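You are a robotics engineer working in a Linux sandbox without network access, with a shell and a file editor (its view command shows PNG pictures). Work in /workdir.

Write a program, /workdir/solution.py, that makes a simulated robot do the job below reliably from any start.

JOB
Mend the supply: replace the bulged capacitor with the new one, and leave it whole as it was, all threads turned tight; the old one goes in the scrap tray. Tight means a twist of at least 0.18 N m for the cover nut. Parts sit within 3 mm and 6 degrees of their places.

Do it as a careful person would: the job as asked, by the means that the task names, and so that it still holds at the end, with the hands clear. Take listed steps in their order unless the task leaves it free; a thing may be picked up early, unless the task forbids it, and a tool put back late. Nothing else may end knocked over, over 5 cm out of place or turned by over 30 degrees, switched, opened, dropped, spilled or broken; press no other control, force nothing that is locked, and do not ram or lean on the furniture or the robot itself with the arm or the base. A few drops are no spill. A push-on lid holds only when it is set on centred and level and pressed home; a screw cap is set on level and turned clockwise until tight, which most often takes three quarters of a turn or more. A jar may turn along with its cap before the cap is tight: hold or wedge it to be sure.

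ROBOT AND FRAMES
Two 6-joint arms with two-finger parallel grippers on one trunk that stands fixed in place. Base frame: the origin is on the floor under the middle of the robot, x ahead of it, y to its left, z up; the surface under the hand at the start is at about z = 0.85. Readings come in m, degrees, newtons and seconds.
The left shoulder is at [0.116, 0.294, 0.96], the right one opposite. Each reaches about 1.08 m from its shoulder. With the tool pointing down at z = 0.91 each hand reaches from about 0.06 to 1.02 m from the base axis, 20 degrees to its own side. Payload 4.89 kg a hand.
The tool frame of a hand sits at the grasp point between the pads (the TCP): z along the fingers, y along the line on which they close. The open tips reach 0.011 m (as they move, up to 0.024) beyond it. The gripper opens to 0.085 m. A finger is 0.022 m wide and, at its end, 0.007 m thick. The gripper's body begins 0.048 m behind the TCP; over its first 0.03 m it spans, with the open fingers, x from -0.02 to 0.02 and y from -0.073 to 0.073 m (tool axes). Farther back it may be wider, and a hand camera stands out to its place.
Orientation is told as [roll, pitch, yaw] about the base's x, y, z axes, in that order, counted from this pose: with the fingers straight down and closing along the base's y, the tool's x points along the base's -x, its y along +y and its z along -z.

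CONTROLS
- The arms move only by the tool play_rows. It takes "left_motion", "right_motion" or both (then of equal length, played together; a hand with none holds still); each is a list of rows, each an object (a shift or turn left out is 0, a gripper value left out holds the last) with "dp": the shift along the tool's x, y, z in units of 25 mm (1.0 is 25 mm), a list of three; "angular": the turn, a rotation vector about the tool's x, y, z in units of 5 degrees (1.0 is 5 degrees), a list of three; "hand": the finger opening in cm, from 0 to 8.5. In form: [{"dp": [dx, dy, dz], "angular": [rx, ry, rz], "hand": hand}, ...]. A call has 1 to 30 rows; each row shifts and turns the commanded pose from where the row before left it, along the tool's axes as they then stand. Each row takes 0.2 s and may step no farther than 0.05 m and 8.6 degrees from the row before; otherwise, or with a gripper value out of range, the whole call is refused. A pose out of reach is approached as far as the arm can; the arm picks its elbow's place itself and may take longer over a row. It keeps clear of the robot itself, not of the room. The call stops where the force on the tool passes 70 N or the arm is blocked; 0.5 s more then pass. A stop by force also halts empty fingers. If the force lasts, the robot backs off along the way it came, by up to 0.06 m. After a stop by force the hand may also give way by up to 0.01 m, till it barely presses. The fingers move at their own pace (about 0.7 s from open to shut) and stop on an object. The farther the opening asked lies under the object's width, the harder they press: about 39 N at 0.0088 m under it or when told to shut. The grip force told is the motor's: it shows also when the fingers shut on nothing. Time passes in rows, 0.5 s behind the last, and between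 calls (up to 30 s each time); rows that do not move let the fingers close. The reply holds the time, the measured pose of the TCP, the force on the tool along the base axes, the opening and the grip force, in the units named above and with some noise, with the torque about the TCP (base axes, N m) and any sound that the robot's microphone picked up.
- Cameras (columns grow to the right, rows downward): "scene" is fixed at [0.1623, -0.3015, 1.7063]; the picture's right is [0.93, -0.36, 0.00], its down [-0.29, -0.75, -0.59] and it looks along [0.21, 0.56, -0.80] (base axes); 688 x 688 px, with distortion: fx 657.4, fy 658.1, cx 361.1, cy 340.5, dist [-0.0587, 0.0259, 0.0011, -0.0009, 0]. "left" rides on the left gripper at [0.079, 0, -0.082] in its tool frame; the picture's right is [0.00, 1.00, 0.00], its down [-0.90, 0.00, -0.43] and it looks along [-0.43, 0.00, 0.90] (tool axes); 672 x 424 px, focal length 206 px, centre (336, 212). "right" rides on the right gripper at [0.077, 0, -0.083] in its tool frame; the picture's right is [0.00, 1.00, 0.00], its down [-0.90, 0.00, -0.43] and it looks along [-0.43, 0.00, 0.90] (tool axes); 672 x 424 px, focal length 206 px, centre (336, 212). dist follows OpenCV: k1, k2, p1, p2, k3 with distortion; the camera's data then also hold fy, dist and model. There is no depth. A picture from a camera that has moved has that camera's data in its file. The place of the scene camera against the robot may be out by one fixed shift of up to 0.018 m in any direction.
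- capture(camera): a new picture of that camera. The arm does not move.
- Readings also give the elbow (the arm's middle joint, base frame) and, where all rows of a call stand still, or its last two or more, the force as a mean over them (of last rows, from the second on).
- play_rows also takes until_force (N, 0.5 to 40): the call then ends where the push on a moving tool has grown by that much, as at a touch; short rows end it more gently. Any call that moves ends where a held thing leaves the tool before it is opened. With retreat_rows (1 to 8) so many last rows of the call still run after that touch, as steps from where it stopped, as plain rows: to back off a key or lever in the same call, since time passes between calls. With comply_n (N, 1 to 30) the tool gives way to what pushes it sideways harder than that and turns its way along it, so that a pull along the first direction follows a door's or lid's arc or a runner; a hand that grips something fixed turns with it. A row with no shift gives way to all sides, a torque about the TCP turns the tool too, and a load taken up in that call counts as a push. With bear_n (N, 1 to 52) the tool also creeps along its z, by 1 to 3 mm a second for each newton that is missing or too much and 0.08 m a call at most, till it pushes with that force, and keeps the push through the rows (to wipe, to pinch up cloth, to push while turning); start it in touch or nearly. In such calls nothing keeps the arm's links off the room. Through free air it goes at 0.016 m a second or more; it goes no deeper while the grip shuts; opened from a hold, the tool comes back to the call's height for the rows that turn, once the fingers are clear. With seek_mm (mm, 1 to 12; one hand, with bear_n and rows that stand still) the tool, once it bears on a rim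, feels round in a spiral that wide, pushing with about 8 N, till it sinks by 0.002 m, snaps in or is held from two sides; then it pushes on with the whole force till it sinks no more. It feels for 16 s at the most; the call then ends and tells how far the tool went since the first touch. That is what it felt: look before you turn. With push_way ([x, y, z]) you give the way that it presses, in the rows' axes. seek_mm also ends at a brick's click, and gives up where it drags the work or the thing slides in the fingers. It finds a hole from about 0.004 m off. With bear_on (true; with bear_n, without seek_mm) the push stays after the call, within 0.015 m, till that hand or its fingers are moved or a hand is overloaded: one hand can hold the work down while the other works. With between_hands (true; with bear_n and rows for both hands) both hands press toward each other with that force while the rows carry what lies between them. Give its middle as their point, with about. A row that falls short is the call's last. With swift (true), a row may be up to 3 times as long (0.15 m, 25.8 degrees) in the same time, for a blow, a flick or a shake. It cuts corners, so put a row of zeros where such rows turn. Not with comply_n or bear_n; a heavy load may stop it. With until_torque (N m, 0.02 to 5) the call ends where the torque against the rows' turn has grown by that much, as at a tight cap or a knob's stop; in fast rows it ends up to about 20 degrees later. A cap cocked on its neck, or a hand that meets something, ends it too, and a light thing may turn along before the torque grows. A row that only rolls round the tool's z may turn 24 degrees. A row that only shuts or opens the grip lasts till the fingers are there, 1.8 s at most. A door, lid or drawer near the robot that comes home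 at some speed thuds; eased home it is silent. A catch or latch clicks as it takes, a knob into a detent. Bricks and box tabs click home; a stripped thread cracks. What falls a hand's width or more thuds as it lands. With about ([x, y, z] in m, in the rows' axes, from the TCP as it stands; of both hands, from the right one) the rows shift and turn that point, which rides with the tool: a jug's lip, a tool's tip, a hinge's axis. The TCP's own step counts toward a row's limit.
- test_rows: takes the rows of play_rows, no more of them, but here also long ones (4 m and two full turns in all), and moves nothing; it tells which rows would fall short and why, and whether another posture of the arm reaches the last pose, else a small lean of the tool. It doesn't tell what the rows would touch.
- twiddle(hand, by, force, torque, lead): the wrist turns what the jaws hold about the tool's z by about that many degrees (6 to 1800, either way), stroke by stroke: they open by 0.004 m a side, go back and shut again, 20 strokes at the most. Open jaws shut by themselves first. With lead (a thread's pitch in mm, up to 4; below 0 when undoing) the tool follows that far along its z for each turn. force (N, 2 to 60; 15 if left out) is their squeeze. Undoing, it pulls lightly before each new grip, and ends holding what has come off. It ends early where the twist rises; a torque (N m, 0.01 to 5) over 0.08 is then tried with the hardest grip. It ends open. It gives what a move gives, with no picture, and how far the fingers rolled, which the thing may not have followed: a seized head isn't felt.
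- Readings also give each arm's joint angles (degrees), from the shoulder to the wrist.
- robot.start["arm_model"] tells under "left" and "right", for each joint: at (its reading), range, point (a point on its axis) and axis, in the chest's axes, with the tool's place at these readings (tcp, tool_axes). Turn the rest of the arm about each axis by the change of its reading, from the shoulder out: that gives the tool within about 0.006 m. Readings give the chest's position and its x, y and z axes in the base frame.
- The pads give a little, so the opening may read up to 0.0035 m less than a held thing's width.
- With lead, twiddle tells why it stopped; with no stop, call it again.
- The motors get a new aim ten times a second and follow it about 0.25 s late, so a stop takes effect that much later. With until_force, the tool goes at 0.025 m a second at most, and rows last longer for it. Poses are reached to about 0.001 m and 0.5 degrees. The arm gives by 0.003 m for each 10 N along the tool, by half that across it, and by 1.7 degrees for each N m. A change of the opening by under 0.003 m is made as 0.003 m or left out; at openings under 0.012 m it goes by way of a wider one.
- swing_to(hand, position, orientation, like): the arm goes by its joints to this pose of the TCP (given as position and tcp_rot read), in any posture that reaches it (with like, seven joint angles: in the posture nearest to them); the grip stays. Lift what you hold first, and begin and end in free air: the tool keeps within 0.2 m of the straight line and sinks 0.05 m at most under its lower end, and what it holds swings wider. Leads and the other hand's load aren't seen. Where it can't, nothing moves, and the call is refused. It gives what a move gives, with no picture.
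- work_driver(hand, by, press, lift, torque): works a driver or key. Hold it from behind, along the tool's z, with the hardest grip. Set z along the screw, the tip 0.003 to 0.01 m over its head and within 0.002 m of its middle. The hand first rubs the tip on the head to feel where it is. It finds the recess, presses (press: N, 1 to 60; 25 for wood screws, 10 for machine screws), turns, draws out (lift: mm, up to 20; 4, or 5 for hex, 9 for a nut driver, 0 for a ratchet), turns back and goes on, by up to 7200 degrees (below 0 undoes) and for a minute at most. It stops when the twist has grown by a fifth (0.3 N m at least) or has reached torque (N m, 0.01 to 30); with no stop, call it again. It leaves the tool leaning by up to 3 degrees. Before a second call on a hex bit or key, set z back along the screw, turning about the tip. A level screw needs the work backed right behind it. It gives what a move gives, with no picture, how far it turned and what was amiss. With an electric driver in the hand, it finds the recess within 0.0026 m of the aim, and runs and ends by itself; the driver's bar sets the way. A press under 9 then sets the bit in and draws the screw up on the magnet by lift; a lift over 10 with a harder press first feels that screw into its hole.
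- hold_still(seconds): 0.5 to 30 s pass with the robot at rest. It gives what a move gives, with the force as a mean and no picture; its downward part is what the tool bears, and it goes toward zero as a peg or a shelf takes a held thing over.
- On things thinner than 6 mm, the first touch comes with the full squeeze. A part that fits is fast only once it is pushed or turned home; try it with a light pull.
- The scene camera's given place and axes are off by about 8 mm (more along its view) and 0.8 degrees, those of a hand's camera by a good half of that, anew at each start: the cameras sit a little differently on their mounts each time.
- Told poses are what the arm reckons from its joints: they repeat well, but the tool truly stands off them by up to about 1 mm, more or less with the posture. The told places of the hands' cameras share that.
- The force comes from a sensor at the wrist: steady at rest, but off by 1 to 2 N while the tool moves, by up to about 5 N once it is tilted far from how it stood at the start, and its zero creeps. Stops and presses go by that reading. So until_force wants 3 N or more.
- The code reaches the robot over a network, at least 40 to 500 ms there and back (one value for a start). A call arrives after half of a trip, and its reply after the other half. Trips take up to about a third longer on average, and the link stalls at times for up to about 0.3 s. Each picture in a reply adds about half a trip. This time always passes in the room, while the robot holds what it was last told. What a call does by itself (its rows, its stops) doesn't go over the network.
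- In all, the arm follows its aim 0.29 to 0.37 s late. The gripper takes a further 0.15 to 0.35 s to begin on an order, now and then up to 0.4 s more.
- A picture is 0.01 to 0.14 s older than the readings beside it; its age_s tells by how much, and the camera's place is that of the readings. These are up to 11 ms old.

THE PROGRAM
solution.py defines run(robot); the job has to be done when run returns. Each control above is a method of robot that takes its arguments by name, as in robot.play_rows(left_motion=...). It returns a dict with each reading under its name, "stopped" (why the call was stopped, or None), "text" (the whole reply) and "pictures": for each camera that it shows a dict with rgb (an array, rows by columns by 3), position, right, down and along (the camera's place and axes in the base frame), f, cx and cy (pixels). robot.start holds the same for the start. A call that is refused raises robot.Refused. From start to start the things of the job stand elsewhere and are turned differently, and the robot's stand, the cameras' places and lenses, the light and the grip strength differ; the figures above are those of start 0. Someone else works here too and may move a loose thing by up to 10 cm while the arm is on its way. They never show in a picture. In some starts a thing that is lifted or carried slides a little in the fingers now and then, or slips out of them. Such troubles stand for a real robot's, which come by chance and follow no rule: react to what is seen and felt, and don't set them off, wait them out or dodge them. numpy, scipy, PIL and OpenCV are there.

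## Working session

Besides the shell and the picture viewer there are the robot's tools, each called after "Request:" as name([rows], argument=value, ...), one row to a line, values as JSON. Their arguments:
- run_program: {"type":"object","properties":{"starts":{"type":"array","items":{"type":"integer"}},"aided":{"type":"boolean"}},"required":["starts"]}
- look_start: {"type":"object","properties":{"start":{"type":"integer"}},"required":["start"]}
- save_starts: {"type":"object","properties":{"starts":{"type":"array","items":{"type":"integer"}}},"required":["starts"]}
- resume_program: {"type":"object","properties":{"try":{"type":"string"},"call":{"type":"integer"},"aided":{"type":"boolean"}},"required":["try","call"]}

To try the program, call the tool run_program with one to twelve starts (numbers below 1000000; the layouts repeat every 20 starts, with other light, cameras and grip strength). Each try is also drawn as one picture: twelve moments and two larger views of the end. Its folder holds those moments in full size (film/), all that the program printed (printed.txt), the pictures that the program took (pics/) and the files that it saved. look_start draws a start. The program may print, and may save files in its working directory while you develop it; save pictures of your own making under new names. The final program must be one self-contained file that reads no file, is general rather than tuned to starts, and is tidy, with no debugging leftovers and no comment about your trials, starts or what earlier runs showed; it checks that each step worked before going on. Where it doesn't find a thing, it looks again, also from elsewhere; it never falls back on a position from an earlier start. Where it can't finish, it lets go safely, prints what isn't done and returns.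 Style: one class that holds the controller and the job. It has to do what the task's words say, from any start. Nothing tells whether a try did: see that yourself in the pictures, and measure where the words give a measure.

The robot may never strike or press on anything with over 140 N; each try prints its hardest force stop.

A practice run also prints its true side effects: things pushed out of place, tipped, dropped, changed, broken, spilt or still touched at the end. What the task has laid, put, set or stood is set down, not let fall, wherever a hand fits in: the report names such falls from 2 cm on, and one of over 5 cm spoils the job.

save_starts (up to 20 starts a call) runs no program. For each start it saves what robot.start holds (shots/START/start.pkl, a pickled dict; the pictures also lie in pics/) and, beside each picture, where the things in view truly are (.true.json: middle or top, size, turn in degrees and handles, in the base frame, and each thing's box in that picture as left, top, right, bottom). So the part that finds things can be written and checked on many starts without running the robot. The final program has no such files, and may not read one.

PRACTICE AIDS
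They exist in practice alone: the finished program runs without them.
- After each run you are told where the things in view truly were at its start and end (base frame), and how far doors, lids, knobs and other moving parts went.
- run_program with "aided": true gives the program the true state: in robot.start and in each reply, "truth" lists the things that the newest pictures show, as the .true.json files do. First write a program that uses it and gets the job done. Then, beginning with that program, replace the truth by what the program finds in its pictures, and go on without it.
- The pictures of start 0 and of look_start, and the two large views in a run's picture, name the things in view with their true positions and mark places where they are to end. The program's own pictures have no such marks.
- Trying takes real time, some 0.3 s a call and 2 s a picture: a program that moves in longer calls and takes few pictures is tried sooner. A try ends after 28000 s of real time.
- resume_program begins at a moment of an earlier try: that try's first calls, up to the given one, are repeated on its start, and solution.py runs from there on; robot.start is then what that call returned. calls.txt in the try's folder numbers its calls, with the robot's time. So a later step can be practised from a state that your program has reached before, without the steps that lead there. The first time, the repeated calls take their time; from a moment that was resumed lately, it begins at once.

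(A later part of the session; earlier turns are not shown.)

```bash
cd /workdir/dev; ls; cat build.sh; cat p1_head.py; cat p2_motion.py
```

```text
R.py
build.sh
c1.py
dbg.py
e1.py
e2.py
e3.py
e4.py
ed.py
lg.py
lib0.py
m.png
m2.png
mont.py
o1.py
o2.py
p1_head.py
p2_motion.py
p3_old.txt
p3_vision.py
p4_job.py
p4_old.txt
r0.png
r1.png
sc0.png
sc1.png
sc2.png
sc3.png
summ.py
t1.py
t2.py
t3.py
t4.py
t5.py
t6.py
t7.py
tr.py
v0.py
v25
#!/bin/bash
cd /workdir/dev
cat p1_head.py p2_motion.py p3_vision.py p4_job.py > ../solution.py
[ "$1" = dbg ] && cat dbg.py >> ../solution.py
python3 -m py_compile ../solution.py && python3 -m pyflakes ../solution.py 2>/dev/null; wc -l ../solution.py
"""Replace the bulged capacitor of a power supply with two arms and their hand cameras."""
from itertools import product
from types import SimpleNamespace

import cv2
import numpy as np
from scipy.ndimage import map_coordinates
from scipy.optimize import least_squares
from scipy.spatial.transform import Rotation

# Sizes of the parts in metres. The supply's frame lies in the middle of the label on the
# cover, with x toward the top of its lettering and y along the cover.
LABEL = np.array([0.0195, 0.0953])
COVER = np.array([0.044, 0.194, 0.024])
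COVER_HEIGHT = 0.070
STUDS = {"right nut": -0.082, "left nut": 0.082}
SOCKETS = (-0.046, 0.0, 0.046)
NUT_RADIUS, NUT_HEIGHT, NUT_BORE, NUT_PITCH, NUT_START = 0.013, 0.016, 0.0025, 0.0007, 0.0045
CAN_RADIUS, CAN_LENGTH, DISC_RADIUS, PIN_LENGTH = 0.0125, 0.040, 0.009, 0.007
CAN_TOP = -0.007
VENT_ANGLE = 20
TRAY = np.array([0.110, 0.090, 0.026])

# The board and what is fixed on it, as boxes: x from, x to, y from, y to, height above the table.
BOARD = (-0.035, 0.08, -0.105, 0.105, 0.011)
FIXTURES = [(0.043, 0.076, 0.035, 0.088, 0.048), (0.052, 0.076, -0.092, -0.044, 0.04),
            (0.059, 0.078, -0.037, 0.025, 0.026)]
FIXTURES += [(-0.004, 0.004, y - 0.004, y + 0.004, 0.08) for y in STUDS.values()]

# Round things: their cylinders (radius, z from, z to), the tilts at which they can rest, the tilt wanted.
NUT = SimpleNamespace(bodies=[(NUT_RADIUS, -0.002, 0.008), (0.006, -0.008, -0.002)],
                      tilts=(0, 40, 90, 180), wanted=0)
CAN = SimpleNamespace(bodies=[(CAN_RADIUS, -0.02, 0.02)], tilts=(0, 70, 90), wanted=90)
SHAPES = {"right nut": NUT, "left nut": NUT, "old capacitor": CAN, "new capacitor": CAN}

# The gripper: how far its tips reach past the TCP, a tip's thickness and half width, the room it needs.
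TIP, FINGER, PAD, KNUCKLE = 0.0238, 0.007, 0.011, 0.08
GIVE = 0.0003
CLEAR, CARRY = 0.135, 0.12
CAN_GRIP, TOP_GRIP = 0.008, 0.0068
STROKE = 144
TIGHT = 0.30
LOOKOUTS = [(-0.02, -0.25), (0.11, -0.05), (-0.02, 0.0), (-0.02, 0.2), (0.11, 0.15), (0.11, -0.35), (-0.02, -0.5)]

UP = np.array([0.0, 0.0, 1.0])
IN_PLANE = [0.004, 0.004, 1e-5, 0.01, 0.01, 0.01]
FINGERS_DOWN = np.diag([-1.0, 1.0, -1.0])
SIDE = {"left": 1, "right": -1}


def wrap(angle):
    return (angle + 180.0) % 360.0 - 180.0


def frame(position=(0, 0, 0), turn=(0, 0, 0)):
    """A 4 x 4 pose from a position and a rotation vector in degrees."""
    pose = np.eye(4)
    pose[:3, :3] = Rotation.from_rotvec(np.array(turn, float), degrees=True).as_matrix()
    pose[:3, 3] = position
    return pose


def tool_pose(position, yaw, lean=(0, 0, 0)):
    """Fingers down, turned by yaw and then leant by a rotation vector."""
    pose = frame(position, lean) @ frame(turn=yaw * UP)
    pose[:3, :3] = pose[:3, :3] @ FINGERS_DOWN
    return pose


def yaw_and_lean(pose):
    """The inverse of tool_pose."""
    axis = np.cross(-UP, pose[:3, 2])
    sine = np.linalg.norm(axis)
    lean = axis / max(sine, 1e-12) * np.degrees(np.arctan2(sine, -pose[2, 2]))
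    return bearing(-(frame(turn=-lean) @ pose)[:3, 0]), lean


def bearing(vector):
    return float(np.degrees(np.arctan2(vector[1], vector[0])))


def toward(angle):
    return np.array([np.cos(np.radians(angle)), np.sin(np.radians(angle)), 0.0])


def apply(pose, points):
    return np.asarray(points, float) @ pose[:3, :3].T + pose[:3, 3]


def raised(pose, height):
    return frame(height * UP) @ pose


def circle(radius, z=0.0, count=48):
    angle = np.arange(count) * 2 * np.pi / count
    return np.c_[radius * np.cos(angle), radius * np.sin(angle), np.full(count, z)]


def spiral(step):
    """Level shifts to try in turn, beginning with none."""
    return step * np.array([(0, 0, 0), (1, 0, 0), (-1, 0, 0), (0, 1, 0), (0, -1, 0), (2, 0, 0), (-2, 0, 0)], float)


def rectangle(size, z=0.0):
    return np.c_[np.array([[-1, -1], [1, -1], [1, 1], [-1, 1]]) * size[:2] / 2, np.full(4, z)]


def cylinder(radius, low, high):
    return np.r_[circle(radius, low), circle(radius, high)]


def grid(half, pitch):
    """Points of the plane z = 0 round the origin, as rows along x and columns along y."""
    x, y = (np.arange(-size, size + pitch / 2, pitch) for size in np.broadcast_to(half, 2))
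    return np.stack(np.broadcast_arrays(x[:, None], y[None, :], 0.0), -1)


def disc(diameter):
    return cv2.getStructuringElement(cv2.MORPH_ELLIPSE, (diameter, diameter))


def silhouette(size, bodies):
    """A mask of the hulls of several sets of pixels."""
    mask = np.zeros(size, np.uint8)
    for pixels in bodies:
        cv2.fillConvexPoly(mask, cv2.convexHull(np.round(pixels * 16).astype(np.int32)), 1, shift=4)
    return mask


def standing_out(image, mask):
    """For each place of an image, by how much it is brighter under a mask than just round that."""
    band = cv2.dilate(mask, disc(9)) - mask
    return cv2.filter2D(image, -1, mask / mask.sum() - band / band.sum(), borderType=cv2.BORDER_CONSTANT)


def project(view, points):
    local = (np.asarray(points, float) - view.pose[:3, 3]) @ view.pose[:3, :3]
    return view.centre + view.f * local[..., :2] / np.maximum(local[..., 2:], 1e-4)


def on_plane(view, pixels, height):
    flat = (np.asarray(pixels, float) - view.centre) / view.f
    ray = np.concatenate([flat, np.ones_like(flat[..., :1])], -1) @ view.pose[:3, :3].T
    return view.pose[:3, 3] + ray * (height - view.pose[2, 3]) / np.minimum(ray[..., 2:], -1e-3)


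def sample(image, pixels):
    return map_coordinates(image, [pixels[..., 1], pixels[..., 0]], order=1, mode="nearest")


def fit_outlines(parts, guess, spread, reaches=(5, 3, 2, 2)):
    """Fit convex outlines to the edges of pictures.

    Each part is an image that is bright inside the outline and a function from the
    parameters to the pixels that the outline encloses. Spread is how far each parameter is
    expected to lie from its guess. Gives the parameters and, for each part, the share of
    its outline that lies on an edge.
    """
    guess, spread = np.array(guess, float), np.array(spread, float)
    scaled = np.zeros(len(guess))
    for reach in reaches:
        marks = [edge_marks(image, shape(guess + scaled * spread), reach) for image, shape in parts]
        weight = np.concatenate([mark.weight for mark in marks])

        def misses(values):
            return np.concatenate([
                ((mark.blend @ shape(guess + values * spread) - mark.edge) * mark.normal).sum(1)
                for mark, (_, shape) in zip(marks, parts)])

        for softness in (reach / 2, reach / 3, reach / 4):
            miss = misses(scaled)
            slope = np.array([misses(scaled + 1e-3 * unit) - miss for unit in np.eye(len(guess))]) * 1e3
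            weighted = slope * weight / (1 + (miss / softness) ** 2)
            scaled -= np.linalg.solve(weighted @ slope.T + np.eye(len(guess)), weighted @ miss + scaled)
    hits = (np.abs(misses(scaled)) < 0.8) & (weight > 0.1)
    ends = np.cumsum([len(mark.weight) for mark in marks])[:-1]
    return guess + scaled * spread, [float(part.mean()) for part in np.split(hits, ends)]


def edge_marks(image, pixels, reach):
    """Search across the hull of these pixels for the places where the image falls off."""
    hull = cv2.convexHull(pixels.astype(np.float32), returnPoints=False).ravel()
    after = np.roll(hull, -1)
    sides = pixels[after] - pixels[hull]
    lengths = np.linalg.norm(sides, axis=1) + 1e-9
    ends = np.cumsum(lengths)
    count = int(np.clip(ends[-1] / 1.5, 16, 240))
    along = (np.arange(count) + 0.5) * ends[-1] / count
    side = np.searchsorted(ends, along)
    share = 1 - (ends[side] - along) / lengths[side]
    blend = np.zeros((count, len(pixels)))
    blend[np.arange(count), hull[side]] = 1 - share
    blend[np.arange(count), after[side]] += share
    points = blend @ pixels
    normal = sides[side][:, ::-1] * [1, -1] / lengths[side, None]
    normal *= np.sign(((points - points.mean(0)) * normal).sum(1))[:, None]
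    steps = np.arange(-reach - 1.5, reach + 1.6, 0.25)
    profile = sample(image, points[:, None] + steps[:, None] * normal[:, None])
    fall, steps = np.maximum(profile[:, :-4] - profile[:, 4:], 0), steps[2:-2]
    peak = steps[4:-4][fall[:, 4:-4].argmax(1)]
    strength = fall[:, 4:-4].max(1)
    crest = np.maximum(fall - 0.5 * strength[:, None], 0) * (np.abs(steps - peak[:, None]) < 1.6)
    offset = (crest * steps).sum(1) / (crest.sum(1) + 1e-9)
    inside = ((points > 2) & (points < np.array(image.shape[::-1]) - 3)).all(1)
    weight = np.minimum(strength / max(np.percentile(strength, 75), 6.0), 1) ** 2 * inside
    return SimpleNamespace(blend=blend, normal=normal, weight=weight,
                           edge=points + offset[:, None] * normal)


class Mender:
    """Controls the robot and does the job."""

    def __init__(self, robot):
        self.robot = robot
        self.state = dict(robot.start)
        self.aim = {hand: self.tool(hand) for hand in SIDE}
        self.held = {hand: None for hand in SIDE}
        self.mount = {hand: np.eye(4) for hand in SIDE}
        self.camera = {
            hand: np.linalg.inv(self.tool(hand)) @ self.told_pose(robot.start["pictures"][hand])
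            for hand in SIDE}
        self.supply = {}
        self.table = 0.85
        self.edge = -np.inf
        self.bulky = None
        self.blocked = []
        self.fitted = {"right nut", "left nut", "cover", "old capacitor"}
        self.places = {}
        self.turns = dict.fromkeys(STUDS, 0.0)
        self.cover_home = None
        self.cover_way = None
        self.socket = None
        self.seat = None

    # Moving

    def tool(self, hand):
        pose = frame(self.state[hand + "_position"])
        turn = Rotation.from_euler("xyz", self.state[hand + "_tcp_rot"], degrees=True)
        pose[:3, :3] = turn.as_matrix() @ FINGERS_DOWN
        return pose

    def heading(self, hand, position):
        """The yaw at which the wrist is in the middle of its range at this position."""
        arm = self.robot.start["arm_model"][hand]
        first, last = np.array(arm["point"][0]), np.array(arm["point"][-1])
        offset = np.dot(last - first, arm["axis"][1])
        reach = (position - first - self.state["chest position"])[:2]
        return bearing(reach) - np.degrees(np.arcsin(np.clip(offset / np.linalg.norm(reach), -1, 1)))

    def wrist(self, hand, position, yaw):
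        return wrap(yaw - self.heading(hand, position))

    def play(self, hand, rows, **limits):
        """Play rows and keep track of the commanded pose. True if the call was stopped."""
        for first in range(0, len(rows), 30):
            part = rows[first:first + 30]
            reply = self.robot.play_rows(**{hand + "_motion": part}, **limits)
            self.state.update(reply)
            for row in part:
                self.aim[hand] = self.aim[hand] @ frame(
                    np.multiply(row.get("dp", (0, 0, 0)), 0.025), np.multiply(row.get("angular", (0, 0, 0)), 5))
            astray = np.linalg.norm(self.aim[hand][:3, 3] - self.tool(hand)[:3, 3]) > 0.003
            if reply["stopped"] or (astray and np.linalg.norm(self.state[hand + "_force"]) < 4):
                self.aim[hand] = self.tool(hand)
            if reply["stopped"]:
                return True
        return False

    def rows_to(self, hand, goal, step):
        """Rows along a straight line that never take the wrist past the end of its range."""
        start = self.aim[hand]
        (yaw_a, lean_a), (yaw_b, lean_b) = yaw_and_lean(start), yaw_and_lean(goal)
        a, b = start[:3, 3], goal[:3, 3]
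        swing = wrap(self.heading(hand, b) - self.heading(hand, a))
        turn = swing + self.wrist(hand, b, yaw_b) - self.wrist(hand, a, yaw_a)
        angle = abs(turn) + np.linalg.norm(lean_b - lean_a)
        count = int(max(np.ceil(np.linalg.norm(b - a) / step), np.ceil(angle / 8.3), 1))
        rows, last = [], start
        for share in np.arange(1, count + 1) / count:
            pose = tool_pose(a + share * (b - a), yaw_a + share * turn, lean_a + share * (lean_b - lean_a))
            change = np.linalg.inv(last) @ pose
            shift = np.round(change[:3, 3], 4)  # the robot takes shifts in tenths of a millimetre
            angular = Rotation.from_matrix(change[:3, :3]).as_rotvec(degrees=True)
            rows.append({"dp": (shift / 0.025).tolist(), "angular": (angular / 5).tolist()})
            last = last @ frame(shift, angular)
        return rows

    def correct(self, hand):
        """Draw the reckoned command toward the pose that the hand really has in free air."""
        miss = np.linalg.inv(self.aim[hand]) @ self.tool(hand)
        turn = Rotation.from_matrix(miss[:3, :3]).as_rotvec(degrees=True)
        self.aim[hand] = self.aim[hand] @ frame(0.75 * miss[:3, 3], 0.5 * turn)

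    def move(self, hand, goal, opening=None, step=0.03, miss=0.008):
        """Go through free air, and make sure that the hand got there with what it holds."""
        rows = self.rows_to(hand, goal, step)
        if opening is not None:
            rows[0]["hand"] = opening * 100
        stopped = self.play(hand, rows)
        self.check_hold(hand)
        if stopped or np.linalg.norm(self.tool(hand)[:3, 3] - goal[:3, 3]) > miss:
            raise RuntimeError(f"the {hand} hand did not get to where it was sent")
        self.correct(hand)

    def press(self, hand, goal):
        """Go a short way while in touch with something."""
        self.play(hand, self.rows_to(hand, goal, 0.002))

    def ease(self, hand):
        """Take the push off a hand that bears down on something."""
        self.aim[hand] = self.tool(hand)
        self.press(hand, raised(self.aim[hand], GIVE * self.state[hand + "_force"][2]))
        self.aim[hand] = self.tool(hand)

    def feel(self, hand, goal, force=4.0, step=0.001):
        """Go toward a pose until something is touched. True on a touch."""
        touched = self.play(hand, self.rows_to(hand, goal, step), until_force=force)
        self.check_hold(hand)
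        return touched

    def reach(self, hand, grip, name, short=0.0):
        """Bring the open fingers round a thing; they may stop a little short."""
        if self.feel(hand, grip, step=0.0025):
            if np.linalg.norm((self.tool(hand) - grip)[:3, 3]) > short:
                self.blocked.append(grip)
                raise RuntimeError(f"something is in the way of the {name}")
            self.press(hand, raised(self.aim[hand], 0.001))

    def lower(self, hand, goal, beyond=0.004):
        """Come down on a pose where a touch is due. Gives how far above it the hand stopped."""
        for height, step in ((0.014, 0.004), (-beyond, 0.001)):
            if self.aim[hand][2, 3] > goal[2, 3] + height and self.feel(hand, raised(goal, height), step=step):
                break
        return self.tool(hand)[2, 3] - goal[2, 3]

    def rise(self, hand, height, step=0.02):
        """Go straight up to a height above the table."""
        gain = self.table + height - self.aim[hand][2, 3]
        if gain > 0.002:
            self.move(hand, raised(self.aim[hand], gain), step=step)

    def travel(self, hand, goal, opening=None, height=CLEAR, miss=0.008):
        """Go up to a clear height, across, and down to the goal."""
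        self.rise(hand, height)
        short = self.table + height - goal[2, 3]
        self.move(hand, raised(goal, max(short, 0)), opening, miss=miss)
        if short > 0:
            self.move(hand, goal)

    def rest(self, hand):
        """Take a hand out of the other's way."""
        position = np.array([0.45, 0.48 * SIDE[hand], self.table + 0.3])
        if np.linalg.norm(self.tool(hand)[:3, 3] - position) > 0.01:
            self.rise(hand, 0.18)
            self.move(hand, tool_pose(position, 0), step=0.045)

    def fingers(self, hand, opening):
        self.play(hand, [{"hand": opening * 100}])

    def shut_on(self, hand, name, width):
        self.fingers(hand, 0)
        self.places[name] = np.append(self.tool(hand)[:2, 3], self.table)
        if abs(self.state[hand + "_grip_width"] - width) > 0.0035:
            self.fingers(hand, min(width + 0.012, 0.085))
            raise RuntimeError(f"the grip on the {name} failed")

    def grasp(self, hand, name, width, height, spot=None, lean=0.0):
        """Take hold of a thing, and note how to set it down: the TCP's height then, a free spot, the lean."""
        self.shut_on(hand, name, width)
        self.held[hand] = SimpleNamespace(name=name, width=width, height=height, spot=spot, lean=lean)

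    def release(self, hand, margin=0.012):
        held, self.held[hand] = self.held[hand], None
        self.places[held.name] = np.append(self.tool(hand)[:2, 3], self.table)
        self.fingers(hand, held.width + margin)

    def check_hold(self, hand):
        held = self.held[hand]
        if held and self.state[hand + "_grip_width"] < held.width - 0.006:
            self.held[hand] = None
            self.places[held.name] = np.append(self.tool(hand)[:2, 3], self.table)
            raise RuntimeError(f"the {held.name} slipped out of the {hand} hand")

    def back_off(self, hand):
        """Draw a hand back from its work; it keeps only what comes along freely."""
        if self.tool(hand)[2, 3] > self.table + CLEAR - 0.005:
            return
        width = self.state[hand + "_grip_width"]
        if not self.held[hand] and self.state[hand + "_gripper_force"] > 5 and width > 0.003:
            self.fingers(hand, min(width + 0.008, 0.085))
        self.aim[hand] = self.tool(hand)
        if self.feel(hand, self.aim[hand] @ frame(-0.02 * UP), step=0.002) and self.held[hand]:
            self.release(hand)
        self.move(hand, self.aim[hand] @ frame(-0.04 * UP))
```

```bash
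cd /workdir/dev; cat p3_vision.py
```

```text
    # Seeing

    @staticmethod
    def told_pose(picture):
        pose = frame(picture["position"])
        axes = np.array([picture["right"], picture["down"], picture["along"]], float).T
        pose[:3, :3] = Rotation.from_matrix(axes).as_matrix()
        return pose

    def make_view(self, hand, picture):
        rgb = np.ascontiguousarray(picture["rgb"][..., :3], dtype=np.uint8)
        red, green, blue = rgb.astype(np.float32).transpose(2, 0, 1)
        told = self.told_pose(picture)
        return SimpleNamespace(
            hand=hand, rgb=rgb, told=told, pose=told @ self.mount[hand], tool=told @ np.linalg.inv(self.camera[hand]),
            f=picture["f"], centre=np.array([picture["cx"], picture["cy"]]) - 0.5,
            red=red, grey=(red + green + blue) / 3, blue=blue - green, yellow=(red + green) / 2 - blue)

    def look(self, hand):
        return self.make_view(hand, self.robot.capture(camera=hand)["pictures"][hand])

    def look_down_on(self, hand, point, distance=0.2, yaw=0.0):
        """Take a picture with the camera straight above a point."""
        goal = tool_pose((0, 0, 0), yaw)
        goal[:3, 3] = point + distance * UP - apply(goal, self.camera[hand][:3, 3])
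        self.travel(hand, raised(goal, max(self.table + CLEAR - goal[2, 3], 0)),
                    None if self.held[hand] else 0.085, miss=0.1)
        return self.look(hand)

    def search(self, hand, near, see):
        """Look near a point and then all over the table, until see finds something."""
        lookouts = [(self.at(hand, x, y, -COVER_HEIGHT), 0.36) for x, y in LOOKOUTS]
        lookouts.sort(key=lambda lookout: np.linalg.norm(lookout[0] - near))
        for point, distance in [(near, 0.28)] + lookouts:
            found = see(self.look_down_on(hand, point, distance))
            if found is not None:
                return found
        return None

    @staticmethod
    def plan(view, origin, half, pitch):
        """A view as a map of the plane of a frame: its colours, what of it is seen, its points."""
        points = apply(origin, grid(half, pitch))
        u, v = project(view, points).astype(np.float32).transpose(2, 0, 1)
        rows, columns = view.grey.shape
        seen = (u >= 0) & (u <= columns - 1) & (v >= 0) & (v <= view.centre[1] + 0.12 * view.f)
        return cv2.remap(view.rgb, u, v, cv2.INTER_LINEAR).astype(np.float32), seen, points

    @staticmethod
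    def patches(view, hues, saturation, least):
        """The convex outlines of the patches of one colour."""
        hsv = cv2.cvtColor(view.rgb, cv2.COLOR_RGB2HSV)
        mask = cv2.inRange(hsv, (hues[0], saturation, 45), (hues[1], 255, 255))
        mask = cv2.morphologyEx(mask, cv2.MORPH_CLOSE, np.ones((3, 3), np.uint8))
        contours, _ = cv2.findContours(mask, cv2.RETR_EXTERNAL, cv2.CHAIN_APPROX_NONE)
        return [cv2.convexHull(c)[:, 0].astype(float) for c in contours if cv2.contourArea(c) >= least]

    @staticmethod
    def box(points):
        """The smallest box round points on a level: middle, length, width, bearing of its length."""
        corners = cv2.boxPoints(cv2.minAreaRect((points[:, :2] * 1000).astype(np.float32))) / 1000.0
        short, long = sorted((corners[1] - corners[0], corners[2] - corners[1]), key=np.linalg.norm)
        middle = np.append(corners.mean(0), points[0, 2])
        return middle, np.linalg.norm(long), np.linalg.norm(short), bearing(long)

    def see_label(self, view, height):
        """The cover's label at about this height: its level frame and its corners in the picture."""
        for hull in sorted(self.patches(view, (18, 36), 110, 80), key=len, reverse=True):
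            _, length, width, _ = self.box(on_plane(view, hull, height))
            if not (0.7 < length / LABEL[1] < 1.35 and 3.6 < length / width < 6.5) or len(hull) < 4:
                continue
            corners = cv2.approxPolyN(hull.astype(np.float32)[:, None], 4).ravel()
            corners, (hits,) = fit_outlines(
                [(view.yellow, lambda x: x.reshape(4, 2))], corners, np.full(8, 20.0), (3, 2, 2))
            corners = corners.reshape(4, 2)
            points = on_plane(view, corners, height)
            middle, length, width, along = self.box(points)
            if hits < 0.85 or not 4.0 < length / width < 5.8:
                continue
            # The upper line of the lettering is the longer one.
            ends = [[0.004, y, 0] for y in np.r_[-0.042:-0.029:0.001, 0.030:0.043:0.001]]
            pose = min((frame(middle, (along + turn) * UP) for turn in (90, -90)),
                       key=lambda option: sample(view.grey, project(view, apply(option, ends))).mean())
            model = apply(pose, rectangle(LABEL))
            order = np.linalg.norm(model[:, None] - points[None], axis=2).argmin(1)
            return SimpleNamespace(pose=pose, corners=corners[order])
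        return None

    @staticmethod
    def fit_label(sights, guess, spread):
        """The label's pose, as near to a guess as its corners in some views allow."""
        def moved(x):
            return guess @ frame(x[:3] * spread[:3], x[3:] * spread[3:])

        def misses(x):
            corners = apply(moved(x), rectangle(LABEL))
            return np.concatenate([(project(view, corners) - label.corners).ravel() / 0.2 for view, label in sights] + [x])

        spread = np.array(spread, float)
        return moved(least_squares(misses, np.zeros(6)).x)

    @staticmethod
    def fit_part(view, shapes, guess, spread, reaches=(4, 3, 2, 2)):
        """The pose of a part, given as pairs of an image and points in its frame, and how well it fits."""
        def moved(x):
            return guess @ frame(x[:3], x[3:])

        parts = [(image, lambda x, points=points: project(view, apply(moved(x), points)))
                 for image, points in shapes]
        x, hits = fit_outlines(parts, np.zeros(6), spread, reaches)
        return moved(x), hits

    @staticmethod
    def centre_on(view, image, guess, inner, outer, reach):
        """Shift a frame in its plane to where the image is brightest on inner and darkest on outer points."""
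        shifts = grid(reach, 0.0007).reshape(-1, 1, 3)
        inside, outside = (sample(image, project(view, apply(guess, shifts + points))) for points in (inner, outer))
        score = np.percentile(inside, 25, axis=1) - np.percentile(outside, 75, axis=1)
        return guess @ frame(shifts[score.argmax(), 0]), float(score.max())

    def fit_nut(self, view, guess):
        """The frame of a nut's top face near a guess, or None."""
        body = np.r_[cylinder(NUT_RADIUS - 0.0003, -0.009, -0.001), circle(0.006, -NUT_HEIGHT)]
        pose, (hits,) = self.fit_part(view, [(-np.minimum(view.grey, 130), body)], guess, IN_PLANE)
        return pose if hits > 0.6 and self.is_nut(view, pose) else None

    @staticmethod
    def is_nut(view, top):
        """Whether this frame lies on a dark disc with a lighter ground round it."""
        inside, outside = (sample(view.grey, project(view, apply(top, points)))
                           for points in (circle(0.009), circle(0.02, -NUT_HEIGHT)))
        return np.percentile(inside, 75) < 0.6 * np.percentile(outside, 70)

    def see_bore(self, view, guess):
        """The frame of a nut's top face by its bore, seen from close by, or None."""
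        dark = -np.minimum(view.grey, 70)
        face = np.r_[circle(0.0045, count=16), circle(0.007, count=16)]
        guess, contrast = self.centre_on(view, dark, guess, circle(0.0012, count=8), face, 0.008)
        pose, (hits,) = self.fit_part(view, [(dark, circle(NUT_BORE))], guess, IN_PLANE, (2, 2))
        return pose if contrast > 3 and hits > 0.6 else None

    def fit_new(self, view, guess, spread, reach):
        """The frame of the new capacitor's top, with x toward its stripe, near a guess, or None."""
        blue = np.clip(view.blue / (view.grey + 20) * 100, -5, 40)
        metal = np.r_[circle(0.004, count=12), circle(0.007, count=24)]
        guess, contrast = self.centre_on(view, -blue, guess, metal, circle(0.0108, count=36), reach)
        sleeve = cylinder(CAN_RADIUS - 0.0002, 0.0005 - CAN_LENGTH, -0.001)
        shapes = [(view.red, circle(DISC_RADIUS)), (view.blue - 0.4 * view.red, sleeve)]
        pose, hits = self.fit_part(view, shapes, guess, spread, (3, 2, 2))
        if contrast < 2 or hits[0] < 0.5:
            return None
        rim = sample(view.blue, project(view, apply(pose, circle(0.0105, 0, 360))))
        window = np.convolve(np.tile(rim, 3), np.hanning(61), "same")[360:720]
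        pose = pose @ frame(turn=float(window.argmin()) * UP)
        return pose @ frame(turn=(self.vent_angle(view, pose) - VENT_ANGLE + 45) % 90 * UP - 45 * UP)

    @staticmethod
    def vent_angle(view, top):
        """The angle of the cross that is stamped into a capacitor's top."""
        ring = np.mean([sample(view.grey, project(view, apply(top, circle(radius, 0, 180))))
                        for radius in np.linspace(0.003, 0.0068, 6)], axis=0)
        ring /= np.convolve(np.tile(ring, 3), np.ones(45) / 45, "same")[180:360]
        dark = -ring.reshape(4, 45).mean(0)
        lines = np.maximum(dark - np.percentile(dark, 65), 0)
        return np.angle(lines @ np.exp(2j * np.pi * np.arange(45) / 45), deg=True) / 4

    def boxes(self):
        """What stands on the board now."""
        boxes = list(FIXTURES)
        boxes += [(-0.014, 0.014, y - 0.014, y + 0.014, COVER_HEIGHT + CAN_TOP) for y in SOCKETS
                  if y != self.socket or self.fitted & {"old capacitor", "new capacitor"}]
        return boxes + [(-NUT_RADIUS, NUT_RADIUS, y - NUT_RADIUS, y + NUT_RADIUS, COVER_HEIGHT + NUT_HEIGHT)
                        for name, y in STUDS.items() if name in self.fitted]

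    def likeness(self, view, name):
        """For each pixel, from 0 to 1, how much it looks like a loose round thing."""
        colours = view.rgb.astype(np.float32)
        if name == "new capacitor":
            like = ((colours[..., 2] - colours[..., :2].max(2)) / (view.grey + 20) - 0.15) / 0.15
        else:
            green = np.maximum(colours[..., 1] - colours[..., ::2].max(2), 0)
            like = (0.55 - (colours.max(2) + 2 * green) / np.percentile(colours.max(2), 75)) / 0.15
        like = cv2.morphologyEx(np.clip(like, 0, 1).astype(np.float32), cv2.MORPH_CLOSE, disc(3))
        supply = self.supply[view.hand]
        hidden = silhouette(like.shape, [
            project(view, apply(supply, [(x, y, z - COVER_HEIGHT) for x in box[:2] for y in box[2:4]
                                         for z in (BOARD[4], box[4])])) for box in self.boxes()])
        if "cover" in self.fitted:
            lid = rectangle(COVER - (0, 0.05, 0))
            hidden &= 1 - silhouette(like.shape, [project(view, apply(supply, lid))])
        return like * (1 - hidden)

    def spots(self, view, name):
        """The pixels where a loose round thing may lie, the likeliest first."""
        near = self.places[name]
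        _, seen, points = self.plan(view, frame(np.append(near[:2], self.table + 0.012)), 0.35, 0.001)
        like = sample(self.likeness(view, name), project(view, points)) * seen
        like -= cv2.morphologyEx(like, cv2.MORPH_OPEN, disc(43))
        score = standing_out(like, np.pad(disc(25), 5))
        peaks = (score >= cv2.dilate(score, np.ones((41, 41), np.uint8))) & (score > 0.25) & (points[..., 0] > self.edge)
        others = [place for other, place in self.places.items()
                  if other != name and other in SHAPES and other not in self.fitted]
        found = [(np.linalg.norm((point - near)[:2]) - 0.3 * worth, point) for point, worth in zip(points[peaks], score[peaks])
                 if all(np.linalg.norm((point - place)[:2]) > 0.022 for place in others)]
        return [project(view, point) for _, point in sorted(found, key=lambda spot: spot[0])]

    def resting_pose(self, first, pixel, views, name):
        """Of all the ways in which a thing can rest on the ray of a pixel, the one that best suits the views."""
        shape, images = SHAPES[name], [self.likeness(view, name) for view in views]
        bodies = [cylinder(*body) for body in shape.bodies]
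        shifts, half = grid(0.018, 0.001).reshape(-1, 3), 70
        images = [np.pad(image, half) for image in images]
        options = []
        for level, tilt in product((0.0, BOARD[4], 0.023, COVER_HEIGHT), shape.tilts):
            for way in range(0, 360 if tilt % 180 else 1, 15):
                pose = frame(turn=way * UP) @ frame(turn=(0, tilt, 0))
                pose[:3, 3] = on_plane(first, pixel, self.table + level - apply(pose, np.vstack(bodies))[:, 2].min())
                score = np.zeros(len(shifts))
                for view, image in zip(views, images):
                    middle = np.clip(project(view, pose[:3, 3]), 0, np.array(view.grey.shape[::-1]) - 1)
                    u, v = middle.astype(int)
                    mask = silhouette((71, 71), [project(view, apply(pose, body)) - project(view, pose[:3, 3]) + 35
                                                 for body in bodies])
                    response = standing_out(image[v:v + 2 * half, u:u + 2 * half], mask)
                    score += sample(response, project(view, pose[:3, 3] + shifts) - (u - half, v - half)) / len(views)
                pose[:3, 3] += shifts[score.argmax()]
                x, y, _ = apply(np.linalg.inv(self.supply[first.hand]), pose[:3, 3])
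                inside = min(x - BOARD[0], BOARD[1] - x, y - BOARD[2], BOARD[3] - y)
                if not (level == 0 and inside > 0 or level == BOARD[4] and inside < -0.008):
                    options.append(SimpleNamespace(pose=pose, level=level, tilt=tilt, score=float(score.max())))
        return max(options, key=lambda option: option.score + 0.03 * (option.level == 0 and option.tilt == shape.wanted))

    def locate(self, hand, name):
        """Find a loose nut or capacitor, however it lies. The z of its pose is its axis."""
        tried = []

        def see(first):
            for pixel in self.spots(first, name)[:3]:
                point = on_plane(first, pixel, self.table + 0.012)
                if all(np.linalg.norm(point - other) > 0.015 for other in tried):
                    tried.append(point)
                    views = [self.look_down_on(hand, point + (x, y, 0))
                             for x, y in ((0, 0.12), (-0.09, 0), (0, -0.12), (0.04, 0))]
                    thing = self.resting_pose(first, pixel, views, name)
                    self.note("rests", name, thing.score, thing.level, thing.tilt, thing.pose[:3, 3] * 1000, bearing(thing.pose[:3, 2]))
                    if thing.score > 0.4:
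                        thing.view = views[-1]
                        return thing
            return None

        thing = self.search(hand, self.places[name], see)
        if thing is None:
            raise RuntimeError(f"the {name} is not to be seen")
        self.places[name] = np.append(thing.pose[:2, 3], self.table)
        return thing

    def see_tray(self, view):
        """The frame of the scrap tray's floor, with x along it, or None."""
        for hull in sorted(self.patches(view, (5, 19), 150, 300), key=len, reverse=True):
            middle, length, width, along = self.box(on_plane(view, hull, self.table + TRAY[2]))
            if 0.85 < length / TRAY[0] < 1.25 and 0.85 < width / TRAY[1] < 1.3:
                return frame(np.append(middle[:2], self.table + 0.004), along * UP)
        return None

    def bare_table(self, view, origin, half, pitch, darkest):
        """A map of where nothing stands on the table, and its points."""
        colours, seen, points = self.plan(view, origin, half, pitch)
        colours = cv2.medianBlur(colours, 3)
        light = colours.mean(2)
        table = np.median(colours[seen & (light >= np.percentile(light[seen], 55))], axis=0)
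        tint = np.abs(colours / (light[..., None] + 1) - table / (table.mean() + 1)).max(2)
        return seen & (light > darkest * table.mean()) & (tint < 0.12), light / table.mean(), points

    def gaps(self, view, origin, radius):
        """The room for a finger on each side of a round thing, along and against the y of its frame."""
        bare, _, points = self.bare_table(view, origin, (0.013, 0.045), 0.001, 0.42)
        beyond = on_plane(view, project(view, points), self.table)[..., 0] < self.edge + 0.004
        taken = (np.flatnonzero((~bare & ~beyond).sum(0) >= 2) - 45) / 1000
        return np.array([min(np.abs(taken[taken * sign >= radius + 0.0025]), default=0.045) - radius
                         for sign in (1, -1)])

    def choose_place(self, name):
        """Find a place with bare table round it to the right of the supply. Also notes the table's
        front edge and the bulky things that stand behind."""
        supply, pitch = self.supply["right"], 0.002
        half, wish = {"cover": ((0.07, 0.125), (0.0, -0.25))}.get(name, ((0.05, 0.05), (0.11, -0.41)))
        view = self.look_down_on("right", self.at("right", -0.02, -0.27, -COVER_HEIGHT), 0.36)
        bare, light, points = self.bare_table(view, supply @ frame((0.02, -0.3, -COVER_HEIGHT)), (0.22, 0.42), pitch, 0.6)
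        steps = cv2.morphologyEx(cv2.medianBlur(light, 5), cv2.MORPH_GRADIENT, np.ones((3, 3), np.uint8))
        _, names, sizes, _ = cv2.connectedComponentsWithStats((bare & (steps < 0.12)).astype(np.uint8), connectivity=4)
        free = (names == 1 + sizes[1:, cv2.CC_STAT_AREA].argmax()).astype(np.uint8)
        self.edge = np.percentile(points[free > 0][:, 0], 0.5) - 0.004
        free = cv2.morphologyEx(free, cv2.MORPH_CLOSE, np.ones((5, 5), np.uint8))
        local = apply(np.linalg.inv(supply), points)
        bulky = cv2.morphologyEx(1 - free, cv2.MORPH_OPEN, disc(41)) * (local[..., 0] > BOARD[1] + 0.04)
        self.bulky = points[::2, ::2][bulky[::2, ::2] > 0] + 0.09 * UP
        roomy = cv2.distanceTransform(1 - bulky, cv2.DIST_L2, 5) * pitch > KNUCKLE
        fits = roomy & (cv2.erode(free, np.ones([int(2 * size / pitch) | 1 for size in half], np.uint8), borderValue=0) > 0)
        if not fits.any():
            raise RuntimeError("there is no free place on the table")
        return points[fits][np.linalg.norm((local[fits][:, :2] - wish) * (2, 1), axis=1).argmin()]
```

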